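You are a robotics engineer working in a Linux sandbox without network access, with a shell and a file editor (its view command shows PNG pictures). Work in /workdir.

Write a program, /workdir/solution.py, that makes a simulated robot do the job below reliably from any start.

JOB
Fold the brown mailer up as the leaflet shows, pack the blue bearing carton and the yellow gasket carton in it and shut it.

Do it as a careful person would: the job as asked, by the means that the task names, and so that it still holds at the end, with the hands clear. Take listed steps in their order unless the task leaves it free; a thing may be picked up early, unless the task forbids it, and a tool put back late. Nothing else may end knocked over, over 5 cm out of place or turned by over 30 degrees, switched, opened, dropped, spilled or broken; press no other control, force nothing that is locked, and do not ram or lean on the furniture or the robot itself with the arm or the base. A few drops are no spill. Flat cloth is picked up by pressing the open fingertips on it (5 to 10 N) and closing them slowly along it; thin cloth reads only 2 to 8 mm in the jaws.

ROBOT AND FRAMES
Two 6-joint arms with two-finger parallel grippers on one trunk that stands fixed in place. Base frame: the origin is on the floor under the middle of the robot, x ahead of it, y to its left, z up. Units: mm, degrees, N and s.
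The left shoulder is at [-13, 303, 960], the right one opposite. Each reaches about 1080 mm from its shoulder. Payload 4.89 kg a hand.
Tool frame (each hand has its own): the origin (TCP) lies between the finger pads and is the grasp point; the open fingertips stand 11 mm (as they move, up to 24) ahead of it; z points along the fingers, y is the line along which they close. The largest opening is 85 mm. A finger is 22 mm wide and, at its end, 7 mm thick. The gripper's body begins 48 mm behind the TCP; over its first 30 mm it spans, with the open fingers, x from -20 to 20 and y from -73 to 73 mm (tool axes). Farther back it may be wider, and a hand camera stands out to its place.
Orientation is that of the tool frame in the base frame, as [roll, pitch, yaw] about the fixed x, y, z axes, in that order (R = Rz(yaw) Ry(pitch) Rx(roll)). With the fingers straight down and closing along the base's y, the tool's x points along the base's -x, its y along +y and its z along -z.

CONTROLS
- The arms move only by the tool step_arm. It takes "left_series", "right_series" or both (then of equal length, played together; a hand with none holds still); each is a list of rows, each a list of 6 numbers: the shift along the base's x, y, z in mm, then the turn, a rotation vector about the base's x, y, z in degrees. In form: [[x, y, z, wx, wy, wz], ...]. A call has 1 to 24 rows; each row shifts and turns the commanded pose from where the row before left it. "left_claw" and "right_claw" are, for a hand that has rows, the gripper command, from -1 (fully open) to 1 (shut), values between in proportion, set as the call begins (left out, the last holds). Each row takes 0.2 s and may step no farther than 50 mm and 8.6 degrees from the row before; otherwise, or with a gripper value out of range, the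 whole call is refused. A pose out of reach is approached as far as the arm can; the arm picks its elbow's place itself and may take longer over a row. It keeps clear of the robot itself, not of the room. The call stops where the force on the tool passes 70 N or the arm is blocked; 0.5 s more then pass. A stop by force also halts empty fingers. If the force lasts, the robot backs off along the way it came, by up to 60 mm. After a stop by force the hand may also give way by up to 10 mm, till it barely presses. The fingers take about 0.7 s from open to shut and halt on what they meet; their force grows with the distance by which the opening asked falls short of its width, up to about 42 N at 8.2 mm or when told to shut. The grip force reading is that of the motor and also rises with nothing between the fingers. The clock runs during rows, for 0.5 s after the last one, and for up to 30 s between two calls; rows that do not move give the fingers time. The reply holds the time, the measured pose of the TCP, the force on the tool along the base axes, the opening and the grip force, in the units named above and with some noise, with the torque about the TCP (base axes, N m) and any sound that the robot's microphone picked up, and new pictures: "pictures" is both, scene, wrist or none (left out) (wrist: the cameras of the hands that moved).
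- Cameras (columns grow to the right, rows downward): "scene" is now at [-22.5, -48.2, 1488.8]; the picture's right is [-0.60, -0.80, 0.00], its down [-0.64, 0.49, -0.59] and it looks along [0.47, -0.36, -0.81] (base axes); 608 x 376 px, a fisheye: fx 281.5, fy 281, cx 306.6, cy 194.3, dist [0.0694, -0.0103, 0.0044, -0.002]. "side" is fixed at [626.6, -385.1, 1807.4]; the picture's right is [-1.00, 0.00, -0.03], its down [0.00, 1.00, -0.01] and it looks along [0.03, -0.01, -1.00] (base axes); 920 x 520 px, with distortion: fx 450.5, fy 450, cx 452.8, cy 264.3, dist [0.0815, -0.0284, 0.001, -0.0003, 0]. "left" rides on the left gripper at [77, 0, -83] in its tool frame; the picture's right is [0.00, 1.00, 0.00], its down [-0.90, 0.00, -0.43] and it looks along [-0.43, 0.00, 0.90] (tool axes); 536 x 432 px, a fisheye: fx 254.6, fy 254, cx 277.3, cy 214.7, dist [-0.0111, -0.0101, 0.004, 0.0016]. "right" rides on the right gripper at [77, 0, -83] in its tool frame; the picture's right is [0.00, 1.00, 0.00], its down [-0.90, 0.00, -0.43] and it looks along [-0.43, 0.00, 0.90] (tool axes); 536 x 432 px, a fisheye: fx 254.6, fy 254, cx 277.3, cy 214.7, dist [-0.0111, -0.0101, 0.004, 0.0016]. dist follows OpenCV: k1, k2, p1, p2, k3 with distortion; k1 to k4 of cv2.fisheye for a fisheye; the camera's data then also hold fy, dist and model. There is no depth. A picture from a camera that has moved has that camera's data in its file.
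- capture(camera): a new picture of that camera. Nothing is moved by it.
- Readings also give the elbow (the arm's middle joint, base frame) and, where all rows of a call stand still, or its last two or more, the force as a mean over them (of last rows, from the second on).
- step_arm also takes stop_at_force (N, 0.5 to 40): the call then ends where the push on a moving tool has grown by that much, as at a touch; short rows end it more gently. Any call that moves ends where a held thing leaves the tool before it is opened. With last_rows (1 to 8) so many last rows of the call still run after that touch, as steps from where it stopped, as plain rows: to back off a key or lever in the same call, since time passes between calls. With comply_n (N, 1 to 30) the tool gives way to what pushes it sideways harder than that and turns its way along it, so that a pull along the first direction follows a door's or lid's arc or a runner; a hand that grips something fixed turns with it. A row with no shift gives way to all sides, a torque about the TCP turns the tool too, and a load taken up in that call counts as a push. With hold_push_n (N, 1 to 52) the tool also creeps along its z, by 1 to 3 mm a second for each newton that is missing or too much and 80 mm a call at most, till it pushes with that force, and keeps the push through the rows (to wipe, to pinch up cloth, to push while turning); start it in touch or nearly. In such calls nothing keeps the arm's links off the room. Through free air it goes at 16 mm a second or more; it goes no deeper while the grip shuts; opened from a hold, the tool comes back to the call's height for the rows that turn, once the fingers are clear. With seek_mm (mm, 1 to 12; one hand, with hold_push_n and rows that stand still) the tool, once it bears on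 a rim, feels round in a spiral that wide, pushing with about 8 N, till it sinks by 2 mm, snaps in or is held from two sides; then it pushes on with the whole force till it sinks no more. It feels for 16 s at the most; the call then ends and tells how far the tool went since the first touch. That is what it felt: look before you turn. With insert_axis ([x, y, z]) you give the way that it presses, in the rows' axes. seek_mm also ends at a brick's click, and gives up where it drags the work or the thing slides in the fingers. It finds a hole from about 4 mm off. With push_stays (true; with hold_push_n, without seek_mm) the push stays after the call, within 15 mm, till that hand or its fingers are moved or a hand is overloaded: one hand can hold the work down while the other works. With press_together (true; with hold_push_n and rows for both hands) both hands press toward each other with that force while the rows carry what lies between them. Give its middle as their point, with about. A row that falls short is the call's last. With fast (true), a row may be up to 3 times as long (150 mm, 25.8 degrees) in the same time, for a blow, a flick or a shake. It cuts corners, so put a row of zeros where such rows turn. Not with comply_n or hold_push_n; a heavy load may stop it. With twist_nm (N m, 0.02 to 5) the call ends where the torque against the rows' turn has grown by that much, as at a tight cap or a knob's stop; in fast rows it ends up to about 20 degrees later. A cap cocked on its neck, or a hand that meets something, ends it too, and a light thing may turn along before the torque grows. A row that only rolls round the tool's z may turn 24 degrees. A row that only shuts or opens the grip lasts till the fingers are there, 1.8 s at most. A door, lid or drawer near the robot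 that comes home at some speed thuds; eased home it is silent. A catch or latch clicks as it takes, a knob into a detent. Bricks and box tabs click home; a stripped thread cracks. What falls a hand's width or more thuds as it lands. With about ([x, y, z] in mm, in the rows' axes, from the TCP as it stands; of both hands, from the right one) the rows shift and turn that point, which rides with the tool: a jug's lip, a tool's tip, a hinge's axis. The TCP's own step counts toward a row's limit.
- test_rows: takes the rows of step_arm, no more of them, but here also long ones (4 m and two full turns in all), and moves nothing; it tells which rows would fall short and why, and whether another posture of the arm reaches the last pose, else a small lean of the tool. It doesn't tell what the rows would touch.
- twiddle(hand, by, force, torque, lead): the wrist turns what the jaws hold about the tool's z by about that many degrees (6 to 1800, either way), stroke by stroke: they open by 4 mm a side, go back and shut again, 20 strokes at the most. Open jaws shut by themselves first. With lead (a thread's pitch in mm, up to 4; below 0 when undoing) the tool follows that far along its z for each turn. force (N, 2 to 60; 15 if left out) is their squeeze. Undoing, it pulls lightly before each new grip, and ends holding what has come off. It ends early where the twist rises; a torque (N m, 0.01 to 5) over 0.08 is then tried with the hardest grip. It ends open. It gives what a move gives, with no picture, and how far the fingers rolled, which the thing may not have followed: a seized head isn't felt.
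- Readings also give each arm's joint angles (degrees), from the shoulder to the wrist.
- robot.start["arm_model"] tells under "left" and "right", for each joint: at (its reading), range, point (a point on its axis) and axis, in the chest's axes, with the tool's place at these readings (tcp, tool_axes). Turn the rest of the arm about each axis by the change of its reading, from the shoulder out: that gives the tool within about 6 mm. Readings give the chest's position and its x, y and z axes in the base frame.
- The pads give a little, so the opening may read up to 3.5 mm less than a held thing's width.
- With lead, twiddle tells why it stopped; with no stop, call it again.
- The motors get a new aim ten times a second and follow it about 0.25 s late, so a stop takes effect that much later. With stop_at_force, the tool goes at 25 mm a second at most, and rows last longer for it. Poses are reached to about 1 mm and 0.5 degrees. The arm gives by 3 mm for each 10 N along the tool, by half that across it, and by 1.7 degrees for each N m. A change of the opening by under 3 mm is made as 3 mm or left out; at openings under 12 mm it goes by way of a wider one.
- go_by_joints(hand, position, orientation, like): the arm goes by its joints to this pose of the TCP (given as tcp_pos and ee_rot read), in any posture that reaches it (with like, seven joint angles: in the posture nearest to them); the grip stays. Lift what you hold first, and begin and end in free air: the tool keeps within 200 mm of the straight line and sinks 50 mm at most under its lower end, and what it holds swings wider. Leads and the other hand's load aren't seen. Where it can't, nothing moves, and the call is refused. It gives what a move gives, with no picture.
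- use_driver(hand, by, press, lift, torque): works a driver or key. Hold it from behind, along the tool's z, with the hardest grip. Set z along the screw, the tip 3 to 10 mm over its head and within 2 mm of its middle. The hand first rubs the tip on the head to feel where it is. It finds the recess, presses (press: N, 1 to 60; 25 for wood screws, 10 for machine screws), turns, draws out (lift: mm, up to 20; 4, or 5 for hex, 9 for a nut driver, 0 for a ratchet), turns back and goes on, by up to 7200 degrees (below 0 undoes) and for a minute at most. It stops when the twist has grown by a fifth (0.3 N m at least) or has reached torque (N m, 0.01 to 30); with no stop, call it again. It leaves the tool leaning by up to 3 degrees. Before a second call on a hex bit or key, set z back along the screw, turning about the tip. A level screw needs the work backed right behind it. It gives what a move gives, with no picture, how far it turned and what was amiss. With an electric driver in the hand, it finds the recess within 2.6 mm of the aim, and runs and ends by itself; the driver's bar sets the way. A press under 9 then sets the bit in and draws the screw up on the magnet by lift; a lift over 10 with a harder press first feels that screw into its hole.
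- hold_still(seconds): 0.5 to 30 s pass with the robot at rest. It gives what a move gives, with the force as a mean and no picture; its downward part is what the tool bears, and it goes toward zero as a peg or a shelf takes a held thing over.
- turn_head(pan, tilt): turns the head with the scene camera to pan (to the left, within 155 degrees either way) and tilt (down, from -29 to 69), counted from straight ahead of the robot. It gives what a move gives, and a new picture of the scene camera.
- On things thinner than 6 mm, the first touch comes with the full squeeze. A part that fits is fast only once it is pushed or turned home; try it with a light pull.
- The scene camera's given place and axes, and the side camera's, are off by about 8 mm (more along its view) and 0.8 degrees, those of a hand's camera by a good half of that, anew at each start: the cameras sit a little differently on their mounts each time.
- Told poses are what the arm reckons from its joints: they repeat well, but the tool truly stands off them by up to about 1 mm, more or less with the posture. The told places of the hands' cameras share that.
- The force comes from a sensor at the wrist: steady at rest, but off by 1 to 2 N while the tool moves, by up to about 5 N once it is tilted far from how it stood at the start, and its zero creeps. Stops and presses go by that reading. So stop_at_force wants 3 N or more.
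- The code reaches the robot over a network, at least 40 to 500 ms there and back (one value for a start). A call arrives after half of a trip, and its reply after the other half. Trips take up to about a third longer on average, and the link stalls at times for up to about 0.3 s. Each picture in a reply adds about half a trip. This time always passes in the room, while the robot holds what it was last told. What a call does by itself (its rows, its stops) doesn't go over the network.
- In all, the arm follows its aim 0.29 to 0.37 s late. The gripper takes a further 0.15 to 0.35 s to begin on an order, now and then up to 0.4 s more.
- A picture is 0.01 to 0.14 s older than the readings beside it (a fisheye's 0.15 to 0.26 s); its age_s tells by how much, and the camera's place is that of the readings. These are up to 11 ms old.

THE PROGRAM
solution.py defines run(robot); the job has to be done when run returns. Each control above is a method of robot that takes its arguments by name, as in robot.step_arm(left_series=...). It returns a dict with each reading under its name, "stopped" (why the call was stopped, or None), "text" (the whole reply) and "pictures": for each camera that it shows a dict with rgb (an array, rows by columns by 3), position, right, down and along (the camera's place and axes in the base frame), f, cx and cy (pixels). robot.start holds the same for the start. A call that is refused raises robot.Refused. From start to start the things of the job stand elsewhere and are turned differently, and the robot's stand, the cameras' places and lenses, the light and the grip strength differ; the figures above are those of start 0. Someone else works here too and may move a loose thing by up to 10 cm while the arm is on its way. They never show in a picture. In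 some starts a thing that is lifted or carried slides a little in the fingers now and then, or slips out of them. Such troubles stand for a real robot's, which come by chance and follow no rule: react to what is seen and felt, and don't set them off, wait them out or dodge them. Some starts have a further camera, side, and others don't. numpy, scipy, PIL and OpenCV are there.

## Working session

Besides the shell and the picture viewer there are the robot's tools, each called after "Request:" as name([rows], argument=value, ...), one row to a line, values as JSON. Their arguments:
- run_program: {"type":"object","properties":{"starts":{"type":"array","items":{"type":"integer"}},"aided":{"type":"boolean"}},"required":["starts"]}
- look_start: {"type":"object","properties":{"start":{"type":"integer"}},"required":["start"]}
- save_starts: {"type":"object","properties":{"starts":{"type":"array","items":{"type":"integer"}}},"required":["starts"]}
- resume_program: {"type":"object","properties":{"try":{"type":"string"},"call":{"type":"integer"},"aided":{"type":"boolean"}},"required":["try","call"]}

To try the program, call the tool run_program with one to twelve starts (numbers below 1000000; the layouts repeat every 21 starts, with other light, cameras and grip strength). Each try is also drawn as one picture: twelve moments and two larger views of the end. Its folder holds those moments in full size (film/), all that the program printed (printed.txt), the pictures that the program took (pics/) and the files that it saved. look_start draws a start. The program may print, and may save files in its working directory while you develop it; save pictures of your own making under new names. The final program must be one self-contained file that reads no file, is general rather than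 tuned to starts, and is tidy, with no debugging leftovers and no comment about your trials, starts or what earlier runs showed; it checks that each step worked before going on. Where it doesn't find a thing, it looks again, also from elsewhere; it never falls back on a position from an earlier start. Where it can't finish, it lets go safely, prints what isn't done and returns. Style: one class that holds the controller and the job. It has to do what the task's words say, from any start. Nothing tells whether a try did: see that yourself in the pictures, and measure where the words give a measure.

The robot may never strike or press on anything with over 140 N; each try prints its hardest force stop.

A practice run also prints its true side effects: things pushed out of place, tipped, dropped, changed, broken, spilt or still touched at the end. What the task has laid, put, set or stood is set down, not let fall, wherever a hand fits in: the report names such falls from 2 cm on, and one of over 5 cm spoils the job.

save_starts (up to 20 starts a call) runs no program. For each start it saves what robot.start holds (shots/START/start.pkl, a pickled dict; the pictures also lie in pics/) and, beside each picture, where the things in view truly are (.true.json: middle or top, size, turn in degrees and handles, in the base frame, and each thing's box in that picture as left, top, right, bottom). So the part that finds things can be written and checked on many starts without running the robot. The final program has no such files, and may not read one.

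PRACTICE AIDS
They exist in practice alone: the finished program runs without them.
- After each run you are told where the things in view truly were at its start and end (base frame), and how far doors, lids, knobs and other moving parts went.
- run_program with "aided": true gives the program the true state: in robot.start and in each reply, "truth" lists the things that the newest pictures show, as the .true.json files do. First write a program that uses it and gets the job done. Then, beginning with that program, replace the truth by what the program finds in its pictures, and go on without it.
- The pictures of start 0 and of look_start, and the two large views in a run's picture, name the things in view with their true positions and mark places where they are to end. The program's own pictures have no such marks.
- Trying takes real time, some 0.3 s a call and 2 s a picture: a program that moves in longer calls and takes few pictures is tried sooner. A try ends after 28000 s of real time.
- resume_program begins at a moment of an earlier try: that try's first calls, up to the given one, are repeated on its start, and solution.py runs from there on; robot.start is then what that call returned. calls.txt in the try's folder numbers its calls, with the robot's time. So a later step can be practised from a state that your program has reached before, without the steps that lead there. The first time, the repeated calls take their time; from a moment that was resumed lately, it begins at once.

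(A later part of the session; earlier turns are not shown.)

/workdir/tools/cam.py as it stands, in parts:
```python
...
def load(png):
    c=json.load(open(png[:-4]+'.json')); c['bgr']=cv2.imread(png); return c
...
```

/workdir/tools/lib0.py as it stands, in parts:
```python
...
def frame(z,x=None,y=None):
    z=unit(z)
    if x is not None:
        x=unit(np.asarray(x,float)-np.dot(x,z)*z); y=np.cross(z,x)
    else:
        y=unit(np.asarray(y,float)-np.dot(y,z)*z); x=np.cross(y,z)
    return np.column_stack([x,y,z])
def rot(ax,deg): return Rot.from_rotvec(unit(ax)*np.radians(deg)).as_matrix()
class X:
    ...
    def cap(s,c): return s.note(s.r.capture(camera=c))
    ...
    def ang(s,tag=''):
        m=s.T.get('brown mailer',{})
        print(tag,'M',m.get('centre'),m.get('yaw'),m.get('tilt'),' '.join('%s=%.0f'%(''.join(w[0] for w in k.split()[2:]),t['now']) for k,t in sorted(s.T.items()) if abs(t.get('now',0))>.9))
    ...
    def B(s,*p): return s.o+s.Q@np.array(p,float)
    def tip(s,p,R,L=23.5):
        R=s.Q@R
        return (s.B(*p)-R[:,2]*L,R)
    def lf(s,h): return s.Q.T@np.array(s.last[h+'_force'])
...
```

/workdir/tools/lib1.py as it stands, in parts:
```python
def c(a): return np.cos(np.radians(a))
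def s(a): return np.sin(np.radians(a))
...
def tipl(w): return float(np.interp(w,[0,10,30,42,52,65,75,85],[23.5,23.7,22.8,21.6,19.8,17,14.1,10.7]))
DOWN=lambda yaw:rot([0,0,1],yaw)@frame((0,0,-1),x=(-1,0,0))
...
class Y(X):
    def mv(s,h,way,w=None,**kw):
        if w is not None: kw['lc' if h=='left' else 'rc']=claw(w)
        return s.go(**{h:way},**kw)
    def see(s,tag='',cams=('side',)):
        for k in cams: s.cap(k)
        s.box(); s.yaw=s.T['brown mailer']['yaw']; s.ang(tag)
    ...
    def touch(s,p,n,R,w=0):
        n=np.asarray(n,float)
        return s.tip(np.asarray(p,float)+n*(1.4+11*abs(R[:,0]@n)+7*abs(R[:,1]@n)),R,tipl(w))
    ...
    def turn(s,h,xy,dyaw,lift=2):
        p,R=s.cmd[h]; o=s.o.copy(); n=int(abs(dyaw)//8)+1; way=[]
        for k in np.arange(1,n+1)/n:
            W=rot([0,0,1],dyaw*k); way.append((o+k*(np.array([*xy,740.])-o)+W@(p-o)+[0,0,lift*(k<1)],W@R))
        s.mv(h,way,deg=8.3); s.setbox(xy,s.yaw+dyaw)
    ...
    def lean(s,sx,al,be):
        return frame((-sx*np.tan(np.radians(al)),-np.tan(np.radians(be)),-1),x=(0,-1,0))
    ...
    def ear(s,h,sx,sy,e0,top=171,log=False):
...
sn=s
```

```bash
cd /workdir; ls; cat tools/lib0.py; cat tools/lib1.py; cat tmp/e.py
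```

```text
pics
runs
shots
solution.py
start0
tmp
tools
import numpy as np, cv2, json, pickle, time
from scipy.spatial.transform import Rotation as Rot
np.set_printoptions(precision=1, suppress=True, linewidth=200)
def unit(v):
    v=np.asarray(v,float); return v/np.linalg.norm(v)
def frame(z,x=None,y=None):
    z=unit(z)
    if x is not None:
        x=unit(np.asarray(x,float)-np.dot(x,z)*z); y=np.cross(z,x)
    else:
        y=unit(np.asarray(y,float)-np.dot(y,z)*z); x=np.cross(y,z)
    return np.column_stack([x,y,z])
def rot(ax,deg): return Rot.from_rotvec(unit(ax)*np.radians(deg)).as_matrix()
class X:
    def __init__(s,robot):
        s.r=robot; s.last=robot.start; s.cmd={}; s.T={}; s.n=0
        for h in('left','right'): s.cmd[h]=s.pose(h)
        s.note(robot.start)
    def note(s,o):
        if 'left_tcp_pos' in o: s.last=o
        t=o.get('truth')
        if t:
            if isinstance(t,dict): t=t.get('things',t)
            for k in t: s.T[k['name']]=k
        return o
    def pose(s,h):
        return np.array(s.last[h+'_tcp_pos'],float),Rot.from_euler('xyz',s.last[h+'_ee_rot'],degrees=True).as_matrix()
    def rows(s,h,way,mm,deg):
        p,R=s.cmd[h]; out=[]
        for q,Q in way:
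            q=p if q is None else np.asarray(q,float); Q=R if Q is None else Q
            w=Rot.from_matrix(Q@R.T).as_rotvec(degrees=True)
            n=int(max(1,np.ceil(np.linalg.norm(q-p)/mm),np.ceil(np.linalg.norm(w)/deg)))
            out+=[list((q-p)/n)+list(w/n)]*n; p,R=q,Q
        return out,(p,R)
    def go(s,left=None,right=None,mm=45,deg=8,lc=None,rc=None,wait=0,pics=None,**kw):
        ser={};end={}
        for h,w,c in(('left',left,lc),('right',right,rc)):
            if w is None and c is not None: w=[(None,None)]
            if w is not None:
                if isinstance(w,tuple): w=[w]
                ser[h],end[h]=s.rows(h,w,mm,deg)
        n=max(len(v) for v in ser.values())+wait
        for h in ser: ser[h]=ser[h]+[[0.]*6]*(n-len(ser[h]))
        for i in range(0,n,24):
            a={h+'_series':[[float(x) for x in r] for r in ser[h][i:i+24]] for h in ser}
            if lc is not None: a['left_claw']=lc
            if rc is not None: a['right_claw']=rc
            if pics and i+24>=n: a['pictures']=pics
            o=s.note(s.r.step_arm(**a,**kw))
            if o['stopped']:
                print('  STOP',o['stopped'][:90]) if 'as much as was asked' not in o['stopped'] else 0
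                for h in ser: s.cmd[h]=s.pose(h)
                return o
        for h in ser: s.cmd[h]=end[h]
        return o
    def cap(s,c): return s.note(s.r.capture(camera=c))
    def st(s,tag=''):
        o=s.last
        print(tag,'t',o['clock'],*[f"| {h[0]} {np.array(o[h+'_tcp_pos'])} F{np.array(o[h+'_force'])} op {o[h+'_opening']}" for h in('left','right')])
    def ang(s,tag=''):
        m=s.T.get('brown mailer',{})
        print(tag,'M',m.get('centre'),m.get('yaw'),m.get('tilt'),' '.join('%s=%.0f'%(''.join(w[0] for w in k.split()[2:]),t['now']) for k,t in sorted(s.T.items()) if abs(t.get('now',0))>.9))
    def box(s):
        m=s.T['brown mailer']; s.o=np.array([*m['centre'][:2],740.]); s.Q=rot([0,0,1],m['yaw'])
    def B(s,*p): return s.o+s.Q@np.array(p,float)
    def tip(s,p,R,L=23.5):
        R=s.Q@R
        return (s.B(*p)-R[:,2]*L,R)
    def lf(s,h): return s.Q.T@np.array(s.last[h+'_force'])
    def lt(s,h,L=23.5):
        p,R=s.pose(h); return s.Q.T@(p+R[:,2]*L-s.o)
def c(a): return np.cos(np.radians(a))
def s(a): return np.sin(np.radians(a))
def wrap(a): return (a+180)%360-180
def claw(w): return float(np.clip(1-w/42.5,-1,1))
def tipl(w): return float(np.interp(w,[0,10,30,42,52,65,75,85],[23.5,23.7,22.8,21.6,19.8,17,14.1,10.7]))
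DOWN=lambda yaw:rot([0,0,1],yaw)@frame((0,0,-1),x=(-1,0,0))
HOME={'left':(np.array([560,380,1060.]),DOWN(0)),'right':(np.array([560,-520,1060.]),DOWN(0))}
class Y(X):
    def mv(s,h,way,w=None,**kw):
        if w is not None: kw['lc' if h=='left' else 'rc']=claw(w)
        return s.go(**{h:way},**kw)
    def see(s,tag='',cams=('side',)):
        for k in cams: s.cap(k)
        s.box(); s.yaw=s.T['brown mailer']['yaw']; s.ang(tag)
    def setbox(s,xy,yaw): s.o=np.array([xy[0],xy[1],740.]); s.yaw=yaw; s.Q=rot([0,0,1],yaw)
    def touch(s,p,n,R,w=0):
        n=np.asarray(n,float)
        return s.tip(np.asarray(p,float)+n*(1.4+11*abs(R[:,0]@n)+7*abs(R[:,1]@n)),R,tipl(w))
    def carry(s,h,name,to,width):
        t=s.T[name]; yaw=t['yaw']; per=90 if 'blue' in name else 180; yaw=(yaw+per/2)%per-per/2
        R=DOWN(yaw); p=np.array([*t['centre'][:2],740+4+tipl(width)])
        s.mv(h,[(p+[0,0,120],R),(p,R)],w=width+22); s.mv(h,(None,None),w=width-2,wait=5); s.st('grip')
        q=np.array([*to,p[2]]); s.mv(h,[(p+[0,0,60],R),(q+[0,0,60],DOWN(0)),(q+[0,0,6],DOWN(0))]); s.mv(h,(q,None),mm=3)
        s.mv(h,(None,None),w=width+22,wait=3); s.mv(h,(q+[0,0,150],None))
    def drag(s,h,side,dxy,dyaw,force=15,mm=15,deg=6):
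        p=s.B(side*128,0,2.8+10.7); yaw=(s.yaw+dyaw/2+90)%180-90-dyaw/2; R=DOWN(yaw)
        s.mv(h,[(p+[0,0,60],R),(p+[0,0,6],R)],w=85); s.mv(h,(p-[0,0,6],R),mm=3,stop_at_force=4)
        z=s.pose(h)[0][2]; p[2]=z-.3*(force-4)
        s.mv(h,(p,R),wait=1); f=s.last[h+'_force']
        q=s.o+[*dxy,0]+rot([0,0,1],dyaw)@(p-s.o)
        s.mv(h,(q,DOWN(yaw+dyaw)),mm=mm,deg=deg); print('drag',np.round(dxy),round(dyaw),'z',z,f,s.last[h+'_force'])
        for _ in range(3):
            if not s.mv(h,(q+[0,0,80],None))['stopped']: break
    def hold(s,a,r=46,x=60,w=3,dz=0):
        return s.tip((x,-56.5-r*c(a),1.4+r*np.sin(np.radians(a))+dz),frame((0,c(a),-np.sin(np.radians(a))),x=(np.sign(x),0,0)),tipl(w))
    def turn(s,h,xy,dyaw,lift=2):
        p,R=s.cmd[h]; o=s.o.copy(); n=int(abs(dyaw)//8)+1; way=[]
        for k in np.arange(1,n+1)/n:
            W=rot([0,0,1],dyaw*k); way.append((o+k*(np.array([*xy,740.])-o)+W@(p-o)+[0,0,lift*(k<1)],W@R))
        s.mv(h,way,deg=8.3); s.setbox(xy,s.yaw+dyaw)
    def press(s,h,p,R,force=18,w=0,via=None):
        q,Q=s.touch((p[0],p[1],1.4),(0,0,1),R,w)
        s.mv(h,(via or [])+[(q-Q[:,2]*110,Q),(q+[0,0,6],Q)],w=w); s.mv(h,(q-[0,0,14],Q),mm=3,stop_at_force=force); print('press',s.lt(h),s.lf(h))
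    def F(s,h,t=1.):
        s.note(s.r.hold_still(seconds=t)); return s.lf(h)
    def lean(s,sx,al,be):
        return frame((-sx*np.tan(np.radians(al)),-np.tan(np.radians(be)),-1),x=(0,-1,0))
    def earp(s,sx,sy,e,r=38,z=13,off=0):
        al=np.interp(e,[90,170],[50,15]); be=-sy*np.interp(e,[0,60,100,140,165],[-20,0,0,12,25])
        R=s.lean(sx,al,be); d=np.array([sx*c(e),-sy*sn(e),0]); n=np.array([sx*sn(e),sy*c(e),0])
        return s.touch(np.array([sx*89.8,sy*56.5,z])+r*d+off*n,n,R)
    def ear(s,h,sx,sy,e0,top=171,log=False):
        p,R=s.earp(sx,sy,e0,off=12,r=42); out=s.Q@np.array([sx*1.,0,0])
        s.mv(h,[(p+out*70+[0,0,130],R),(p+out*45+[0,0,15],R),(p,R)],w=0)
        es=list(np.arange(e0,top,12))+[top]
        if log:
            for k in range(0,len(es),4):
                s.mv(h,[s.earp(sx,sy,e) for e in es[k:k+4]],mm=12,wait=1); s.cap(h); s.ang('e%d'%es[k:k+4][-1]); print('  F',s.lf(h))
        else: s.mv(h,[s.earp(sx,sy,e) for e in es],mm=12,wait=1)
        s.mv(h,[s.earp(sx,sy,e) for e in(160,145,130,115,100,88,75)],mm=12)
        s.mv(h,(s.cmd[h][0]+out*40+[0,0,60],None))
sn=s
def run(robot):
    x=Y(robot); edge=635; x.see('s',('scene',))
    def sw(a,e,xx=0,r=50):
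        return x.touch((xx,56.5+r*c(a),1.4+r*s(a)),(0,s(a),-c(a)),frame((0,-c(e),-s(e)),x=(0,.5,-1)))
    print('holder tip',x.lt('right'))
    p,R=x.cmd['right']; H=x.B(0,-56.5,1.4); W=rot(x.Q[:,0],32)
    x.mv('right',[(H+rot(x.Q[:,0],k)@(p-H),rot(x.Q[:,0],k)@R) for k in(8,16,24,32)]); x.see('lean',('scene',))
    for seq in ([(130,50),(140,50),(150,50)],[(160,55)],[(170,60)],[(180,60)],[(190,60)]):
        x.mv('left',[sw(*k) for k in seq],mm=12,wait=1); x.see(str(seq[-1]),('scene',)); print('   F',x.lf('left'),x.lf('right'),'tip',x.lt('left'))
    x.cap('side'); x.cap('left')
    x.mv('left',[sw(a,50) for a in range(170,69,-10)],mm=12); x.mv('left',(x.cmd['left'][0]+x.Q[:,1]*100+[0,0,-20],None)); x.see('end',('scene','left'))
```

View /workdir/start0/pics/000_side.png

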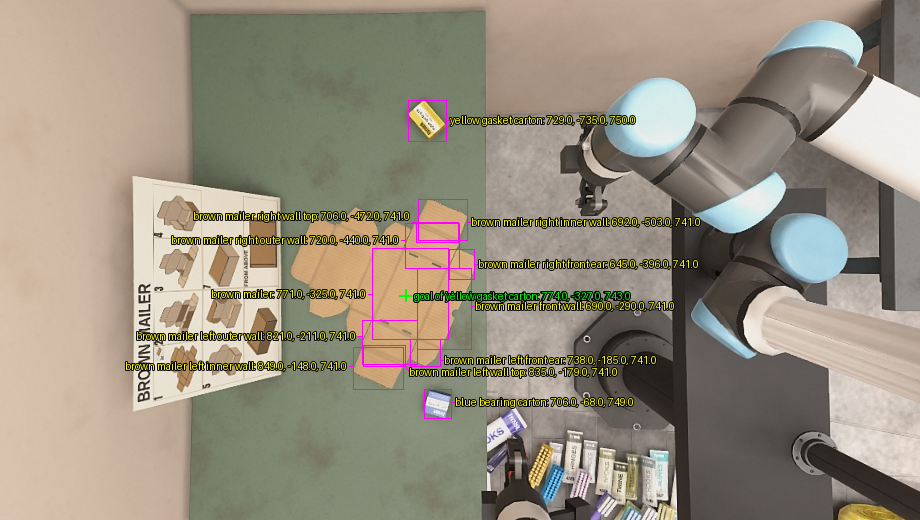

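View /workdir/start0/pics/000_scene.png

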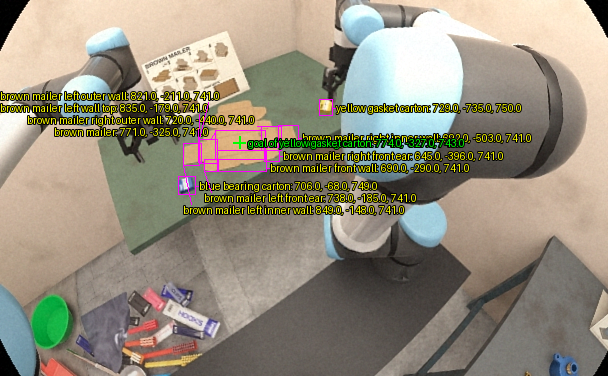

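```bash
cd /workdir; ls runs tmp pics | head -120; cat tools/chk.py tools/kin.py tools/cam.py tools/m.py; cat tmp/k.py; ls runs/021*/ runs/021*/pics
```

```text
pics:

runs:
003_start0
004_start4
005_start9
006_start9
007_start9
008_start9
009_start9
010_start4
011_start4
012_start4
013_start4
014_start17
015_start4
016_start4
017_start4
018_start4
019_start4
020_start4
021_start4

tmp:
a.png
b.png
e.py
g.py
k.py
tb.py
v.png
import sys; sys.path.insert(0,'/workdir/tools')
from kin import *
from lib0 import unit,frame,rot
from scipy.spatial.transform import Slerp
A=arms(0)
def links(h,q):
    t,R,P,Ax=A[h].fk(q); z=R[:,2]; w=P[5]-100*z
    sh=P[1]; el=P[2]; w1=P[3]; w2=P[4]
    u=unit(w2-w1); v=unit(w-w2)
    caps=[(el,w1,45),(w1-50*u,w2,40),(w2-50*v,w,40),(w-50*z,P[5]+60*z,40),(P[5]+60*z-25*R[:,1],P[5]+60*z+25*R[:,1],38),(t+R@[40,0,-88],t+R@[77,0,-88],22)]
    return np.array([[*(a+(b-a)*k),r] for a,b,r in caps for k in np.linspace(0,1,6)])
def track(h,way,q=None,edge=635,other=None,name=''):
    q=A[h].at.copy() if q is None else q
    p0,R0=A[h].fk(q)[:2]; lo=q.copy(); hi=q.copy(); err=0; clr=1e9; gap=1e9
    for p,R in way:
        w=Rot.from_matrix(R@R0.T).as_rotvec(); n=int(max(1,np.linalg.norm(p-p0)/40,np.linalg.norm(w)/.15))
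        for k in np.arange(1,n+1)/n:
            q,e=A[h].ik(p0+(p-p0)*k,Rot.from_rotvec(w*k).as_matrix()@R0,q); err=max(err,e); lo=np.minimum(lo,q); hi=np.maximum(hi,q)
            L=links(h,q); d=np.hypot(np.maximum(edge-L[:,0],0),np.maximum(L[:,2]-740,0))-L[:,3]; clr=min(clr,d.min())
            if other is not None:
                M=links(*other); gap=min(gap,(np.linalg.norm(L[:,None,:3]-M[None,:,:3],axis=2)-L[:,None,3]-M[None,:,3]).min())
        p0,R0=p,R
    m=np.minimum(lo-A[h].rng[:,0],A[h].rng[:,1]-hi)
    print(f'{name:14s}{h[0]} err {err:5.1f} table {clr:4.0f} gap {min(gap,999):4.0f} margins',np.round(m).astype(int),'q5',int(lo[4]),int(hi[4]),'end',np.round(q).astype(int))
    return q
def BF(c,yaw):
    Q=rot([0,0,1],yaw); o=np.array([c[0],c[1],740.])
    return lambda p,R,L=23.5:(o+Q@np.array(p,float)-Q@R[:,2]*L,Q@R)
c=lambda a:np.cos(np.radians(a)); s=lambda a:np.sin(np.radians(a))
import numpy as np, pickle
from scipy.spatial.transform import Rotation as Rot
class Arm:
    def __init__(s,m,chest=(0,0,960)):
        k=[0,1,3,4,5,6]
        s.at=np.array(m['at'])[k]; s.rng=np.array(m['range'])[k]; s.pt=np.array(m['point'])[k]+chest
        s.ax=np.array(m['axis'])[k]; s.ax/=np.linalg.norm(s.ax,axis=1)[:,None]
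        s.tcp=np.array(m['tcp'])+chest; s.R=np.array(m['tool_axes']).T
    def fk(s,q):
        R=np.eye(3); t=np.zeros(3); P=[];A=[]
        for i in range(6):
            p=R@s.pt[i]+t; a=R@s.ax[i]; P.append(p); A.append(a)
            th=np.radians(q[i]-s.at[i]); K=np.array([[0,-a[2],a[1]],[a[2],0,-a[0]],[-a[1],a[0],0]])
            W=np.eye(3)+np.sin(th)*K+(1-np.cos(th))*K@K
            R=W@R; t=W@(t-p)+p
        return R@s.tcp+t,R@s.R,np.array(P),np.array(A)
    def ik(s,p,R,q,n=40):
        q=np.array(q,float)
        for _ in range(n):
            t,Q,P,A=s.fk(q)
            e=np.r_[p-t,300*Rot.from_matrix(R@Q.T).as_rotvec()]
            if np.linalg.norm(e)<.05: break
            J=np.vstack([np.cross(A,t-P).T,300*A.T])
            d=np.degrees(np.linalg.solve(J.T@J+25*np.eye(6),J.T@e)); q+=d*min(1,15/np.abs(d).max())
        return q,np.linalg.norm(e)
def arms(start=0):
    d=pickle.load(open(f'/workdir/shots/{start}/start.pkl','rb'))
    return {h:Arm(d['arm_model'][h]) for h in('left','right')}
import numpy as np, cv2, json, pickle, glob
def project(c,P):
    P=np.asarray(P,float); d=P-np.asarray(c['position'])
    x,y,z=d@np.asarray(c['right']),d@np.asarray(c['down']),d@np.asarray(c['along'])
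    k=c.get('dist',[0]*5)
    if c.get('model')=='fisheye':
        r=np.hypot(x,y)+1e-9; t=np.arctan2(r,z); t2=t*t
        s=t*(1+t2*(k[0]+t2*(k[1]+t2*(k[2]+t2*k[3]))))/r; u,v=x*s,y*s
    else:
        a,b=x/z,y/z; r2=a*a+b*b; g=1+r2*(k[0]+r2*(k[1]+r2*k[4]))
        u=a*g+2*k[2]*a*b+k[3]*(r2+2*a*a); v=b*g+k[2]*(r2+2*b*b)+2*k[3]*a*b
    return np.stack([c['cx']+c['f']*u,c['cy']+c.get('fy',c['f'])*v],-1)
def load(png):
    c=json.load(open(png[:-4]+'.json')); c['bgr']=cv2.imread(png); return c
def rectify(c,o,ex,ey,xr,yr,res):
    xs=np.arange(xr[0],xr[1],res); ys=np.arange(yr[1],yr[0],-res)
    P=np.asarray(o,float)+xs[None,:,None]*np.asarray(ex)+ys[:,None,None]*np.asarray(ey)
    uv=project(c,P).astype(np.float32)
    return cv2.remap(c['bgr'],uv[...,0],uv[...,1],cv2.INTER_CUBIC)
import sys,cv2,glob,numpy as np
# m.py out scale file[:x0,y0,x1,y1] ...
out=sys.argv[1]; H=int(sys.argv[2]); ims=[]
for a in sys.argv[3:]:
    f,_,r=a.partition(':'); im=cv2.imread(sorted(glob.glob(f))[-1])
    if r: x0,y0,x1,y1=map(int,r.split(',')); im=im[y0:y1,x0:x1]
    ims.append(cv2.resize(im,(int(im.shape[1]*H/im.shape[0]),H),interpolation=cv2.INTER_CUBIC))
rows=[[]]
for im in ims:
    if rows[-1] and sum(i.shape[1] for i in rows[-1])+im.shape[1]>1500: rows.append([])
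    rows[-1].append(im)
rows=[np.hstack(r) for r in rows]; W=max(r.shape[1] for r in rows)
cv2.imwrite(out,np.vstack([np.pad(r,((0,0),(0,W-r.shape[1]),(0,0))) for r in rows]))
import sys; sys.path.insert(0,'/workdir/tools')
from chk import *
def hold(B,a,x=-60,r=35):
    return B((x,-56.5-r*c(a),1.4+r*s(a)),frame((0,c(a),-s(a)),x=(-1,0,0)))
for yc,yaws,cx,az,xx in [(0,(-150,175),60,30,60),(40,(-150,175),60,30,60),(0,(-20,60,125),85,0,20),(40,(-20,60,125),85,0,20),(40,(-20,60,135),85,0,40)]:
 for edge in(585,690):
  print('edge',edge,yc,yaws)
  B=BF((edge+92,yc),-90)
  ql,_=A['left'].ik(*hold(B,90),[23,38,92,130,90,-67])
  B2=BF((edge+cx,yc),yaws[-1])
  ql2=track('left',[hold(BF((edge+80,yc),y),90) for y in yaws[:-1]]+[hold(B2,90)],ql,edge=edge,name='turn')
  def sw(a,e,az,x=xx,r=45):
      d=np.array([-s(az)*c(e),-c(az)*c(e),-s(e)])
      return B2((x,56.5+r*c(a)+8*s(a),1.4+r*s(a)-8*c(a)),frame(d,x=(0,.5,-1)))
  p,R=sw(0,15,az)
  q0,e=A['right'].ik(p+[0,0,-60],R,[0,60,140,250,50,-50],100)
  qr=track('right',[sw(0,15,az),sw(30,18,az),sw(60,35,az),sw(90,50,az/2),sw(130,55,0),sw(178,55,0)],q0,edge=edge,other=('left',ql2),name='back'); print('   q0',np.round(q0))
runs/021_start4/:
calls.txt
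film
film.png
pics
printed.txt
solution.py

runs/021_start4/pics:
112_scene.json
112_scene.png
113_scene.json
113_scene.png
115_scene.json
115_scene.png
117_scene.json
117_scene.png
119_scene.json
119_scene.png
121_scene.json
121_scene.png
123_scene.json
123_scene.png
125_scene.json
125_scene.png
126_side.json
126_side.png
127_left.json
127_left.png
130_scene.json
130_scene.png
131_left.json
131_left.png
```

```bash
cd /workdir; cat > tmp/lf.py <<'E'
import sys; sys.path.insert(0,'tools')
from cam import *
import glob
print(json.load(open(glob.glob('shots/0/pics/*side*.true.json')[0])) if glob.glob('shots/0/pics/*side*.true.json') else glob.glob('shots/0/pics/*'))
E
python3 tmp/lf.py | cut -c1-3500; ls runs/003_start0/pics | head -30
```

```text
{'time_s': 0.0, 'things': [{'name': 'brown mailer', 'centre': [771.0, -325.0, 741.0], 'size': [186.0, 113.0, 3.0], 'yaw': -114.0, 'tilt': 0, 'foot_top_z': [740.0, 743.0], 'box': [372, 248, 448, 339]}, {'name': 'blue bearing carton', 'centre': [706.0, -68.0, 749.0], 'size': [52.0, 52.0, 18.0], 'yaw': -15.0, 'tilt': 0, 'foot_top_z': [740.0, 758.0], 'box': [424, 389, 451, 418]}, {'name': 'brown mailer inside', 'top': [774.0, -327.0, 743.0], 'size': [142.0, 86.0], 'yaw': -114.0}, {'name': 'yellow gasket carton', 'centre': [729.0, -735.0, 750.0], 'size': [75.0, 50.0, 20.0], 'yaw': -49.0, 'tilt': 0, 'foot_top_z': [740.0, 760.0], 'box': [408, 100, 446, 141]}, {'name': 'brown mailer left front ear', 'centre': [738.0, -185.0, 741.0], 'handles': [[749.0, -169.0, 741.0]], 'moves': 'turns', 'axis': [0.92, -0.4, 0.0], 'pivot': [726.0, -207.0, 741.0], 'now': -0.0, 'shut_open': [90.0, 0.0], 'box': [410, 339, 440, 366]}, {'name': 'brown mailer right front ear', 'centre': [645.0, -396.0, 741.0], 'handles': [[641.0, -415.0, 741.0]], 'moves': 'turns',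 'axis': [-0.92, 0.4, 0.0], 'pivot': [653.0, -372.0, 741.0], 'now': -0.0, 'shut_open': [90.0, 0.0], 'box': [449, 249, 474, 279]}, {'name': 'brown mailer right inner wall', 'centre': [692.0, -503.0, 741.0], 'handles': [[683.0, -524.0, 741.0]], 'moves': 'turns', 'axis': [-0.92, 0.4, 0.0], 'pivot': [705.0, -475.0, 741.0], 'now': 0.0, 'shut_open': [90.0, 0.0], 'box': [418, 199, 467, 240]}, {'name': 'brown mailer right wall top', 'centre': [706.0, -472.0, 741.0], 'moves': 'turns', 'axis': [-0.92, 0.4, 0.0], 'pivot': [708.0, -468.0, 741.0], 'now': 0.0, 'shut_open': [90.0, 0.0], 'box': [416, 222, 458, 242]}, {'name': 'brown mailer front wall', 'centre': [690.0, -290.0, 741.0], 'moves': 'turns', 'axis': [0.4, 0.92, 0.0], 'pivot': [719.0, -303.0, 741.0], 'now': 0.0, 'shut_open': [90.0, 0.0], 'box': [417, 268, 471, 349]}, {'name': 'brown mailer right outer wall', 'centre': [720.0, -440.0, 741.0], 'moves': 'turns', 'axis': [-0.92, 0.4, 0.0], 'pivot': [733.0, -411.0, 741.0], 'now': -0.0, 'shut_open': [90.0, 0.0], 'box': [405, 223, 459, 268]}, {'name': 'brown mailer left wall top', 'centre': [835.0, -179.0, 741.0], 'moves': 'turns', 'axis': [0.92, -0.4, 0.0], 'pivot': [834.0, -182.0, 741.0], 'now': 0.0, 'shut_open': [90.0, 0.0], 'box': [363, 345, 405, 366]}, {'name': 'brown mailer left inner wall', 'centre': [849.0, -148.0, 741.0], 'handles': [[858.0, -126.0, 741.0]], 'moves': 'turns', 'axis': [0.92, -0.4, 0.0], 'pivot': [836.0, -176.0, 741.0], 'now': 0.0, 'shut_open': [90.0, 0.0], 'box': [353, 347, 403, 389]}, {'name': 'brown mailer left outer wall', 'centre': [821.0, -211.0, 741.0], 'moves': 'turns', 'axis': [0.92, -0.4, 0.0], 'pivot': [808.0, -240.0, 741.0], 'now': -0.0, 'shut_open': [90.0, 0.0], 'box': [362, 320, 417, 364]}]}
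000_left.json
000_left.png
000_right.json
000_right.png
000_scene.json
000_scene.png
000_side.json
000_side.png
002_right.json
002_right.png
003_right.json
003_right.png
005_right.json
005_right.png
006_right.json
006_right.png
007_right.json
007_right.png
009_right.json
009_right.png
010_right.json
010_right.png
011_right.json
011_right.png
014_side.json
014_side.png
```

View /workdir/runs/021_start4/film.png

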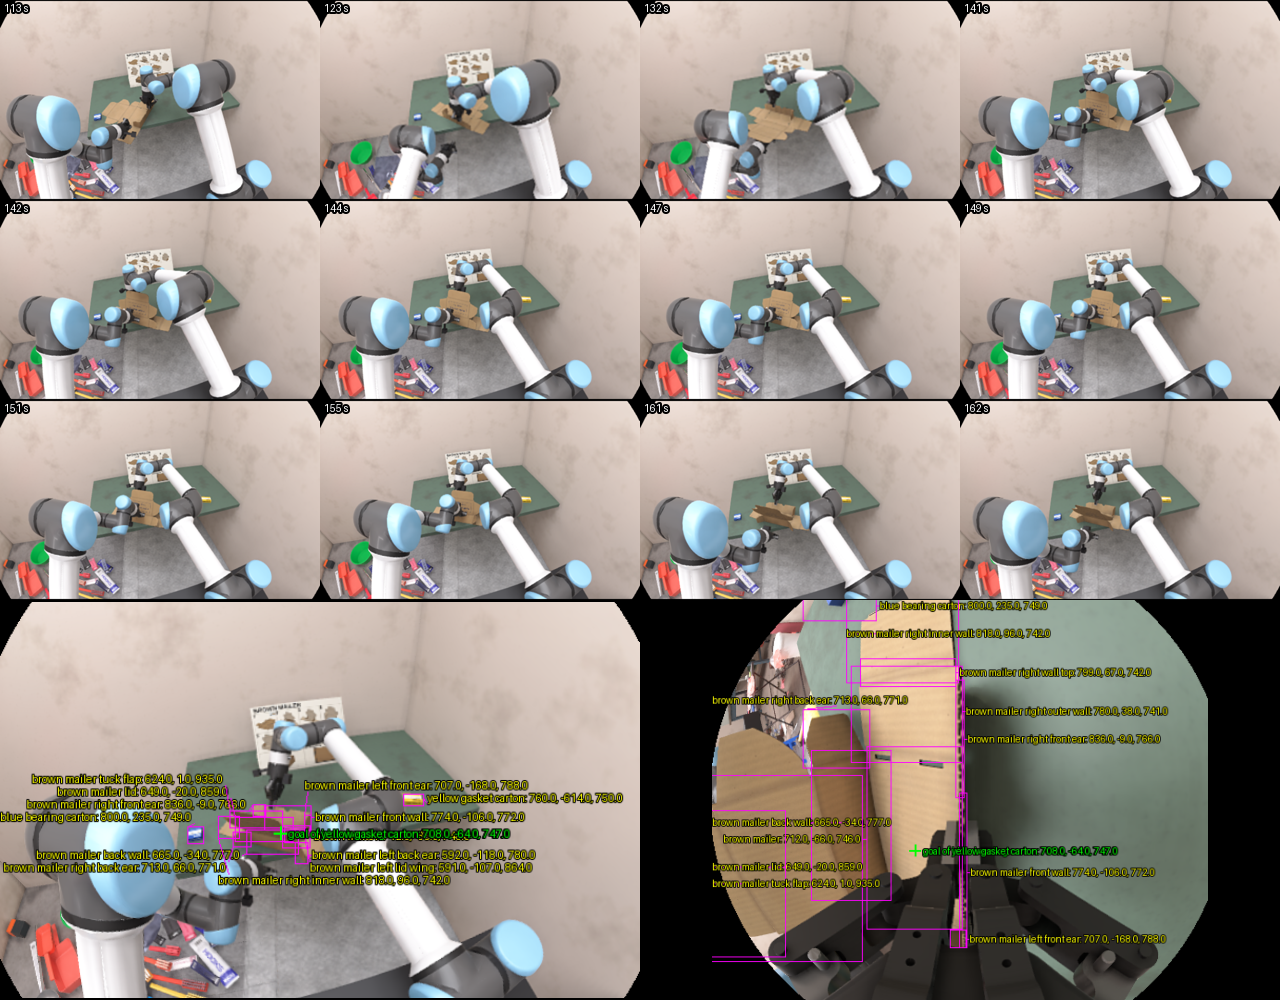

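```bash
cd /workdir; tail -3 runs/021_start4/calls.txt | cut -c1-200; tail -5 runs/021_start4/printed.txt | cut -c1-250
cat >> tools/lib1.py <<'E'
def earp(s,sx,sy,e,r=38,z=13,off=0):
    al=np.interp(e,[90,170],[48,15]); be=-sy*np.interp(e,[-40,0,60,100,140,165],[-42,-20,0,0,12,25])
    R=s.lean(sx,al,be); d=np.array([sx*c(e),-sy*sn(e),0]); n=np.array([sx*sn(e),sy*c(e),0])
    return s.touch(np.array([sx*89.8,sy*56.5,z])+r*d+off*n,n,R)
Y.earp=earp
def two(s,sx,P,e,w):
    zt=np.array([-c(e),-sn(e)]); n=np.array([-sn(e),c(e)]); T=np.asarray(P,float)-n*w/2
    return s.tip((sx*T[0],0,T[1]),frame((sx*zt[0],0,zt[1]),x=(0,-1,0)),tipl(w))
def roll(s,sx,th,r,e,w=55):
    H=(93.2,1.4) if th<90 else (93.2,64.5) if th<=180 else (86.5,64.5)
    S=np.array(H)+r*np.array([c(th),sn(th)])+1.4*np.array([sn(th),-c(th)])
    return s.two(sx,S-7*np.array([-sn(e),c(e)])*np.clip((100-th+e)/20,0,1),e,w)
Y.two=two; Y.roll=roll
E
cat > tmp/e.py <<'E'
def run(robot):
    x=Y(robot); x.see('s',('scene','left'))
    p,R=x.cmd['right']; H=x.B(0,-56.5,1.4); a=90-x.T['brown mailer front wall']['now']
    x.mv('left',[(x.cmd['left'][0]+[-40,150,60],None),(np.array([560,380,1000.]),DOWN(0))])
    x.mv('right',[(H+rot(x.Q[:,0],-k)@(p-H),rot(x.Q[:,0],-k)@R) for k in np.linspace(0,a,5)[1:]]); x.see('up',('side',))
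    x.turn('right',(715,-62),-35-x.yaw); x.see('turned',('side','scene'))
    x.ear('left',-1,1,x.T['brown mailer left back ear']['now'],log=True); x.see('ear',('left','side'))
    p,R=x.roll(-1,-8,120,15); out=-x.Q[:,0]
    x.mv('left',[(p+out*50+[0,0,120],R),(p+out*50,R),(p,R)],w=55)
    for seq in ([(5,120,15),(20,118,20),(32,115,24),(45,112,28)],[(58,108,30),(70,105,32),(80,105,33),(90,42,35)],[(105,42,40),(120,42,45)],[(135,42,52),(150,42,58)],[(165,44,64),(180,46,70)],[(190,42,76),(200,44,82),(212,50,90)]):
        x.mv('left',[x.roll(-1,*k) for k in seq],mm=12,wait=1); x.cap('left'); x.ang(str(seq[-1])); print('  F',x.lf('left'),x.lf('right'))
    for w,z in ((43,32),(31,24),(20,20),(12,20),(5,20)):
        x.mv('left',x.two(-1,(95.3-max(w,10),z),90,w),mm=6); o=x.mv('left',(None,None),w=w,wait=2); x.cap('left'); x.ang('w%d'%w); print('  F',x.lf('left'),o['left_opening'],o['left_gripper_force'],o.get('sound'))
    print(o['text'][-300:])
    x.mv('left',(None,None),w=30,wait=3); x.mv('left',(x.cmd['left'][0]+[0,0,120],None)); x.see('end',('left','side'))
E
cat tools/lib0.py tools/lib1.py tmp/e.py > solution.py
```

```text
102 161.1 s step_arm
103 161.5 s capture
104 162.0 s capture
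(180, 60) M [729.0, -83.0, 741.0] 61.0 0 bw=152 fw=74 lbe=-39 lfe=91 l=-37 rbe=-39 tf=-2
   F [ 0.9 27.4 30.7] [  3.9 -13.9  11.2] tip [ 1.6 16.9 24.2]
(190, 60) M [732.0, -87.0, 741.0] 62.0 0 bw=159 fw=78 lbe=-62 lfe=91 llw=-4 l=-49 rbe=-62 tf=-1
   F [ 1.9 29.7 37.2] [  2.7 -13.   13.3] tip [ 2.4 15.6 21. ]
end M [712.0, -66.0, 746.0] 57.0 2 bw=90 fw=57 lbe=-37 lfe=90 llw=-1 l=-23 rbe=-37 row=2 tf=-1
```

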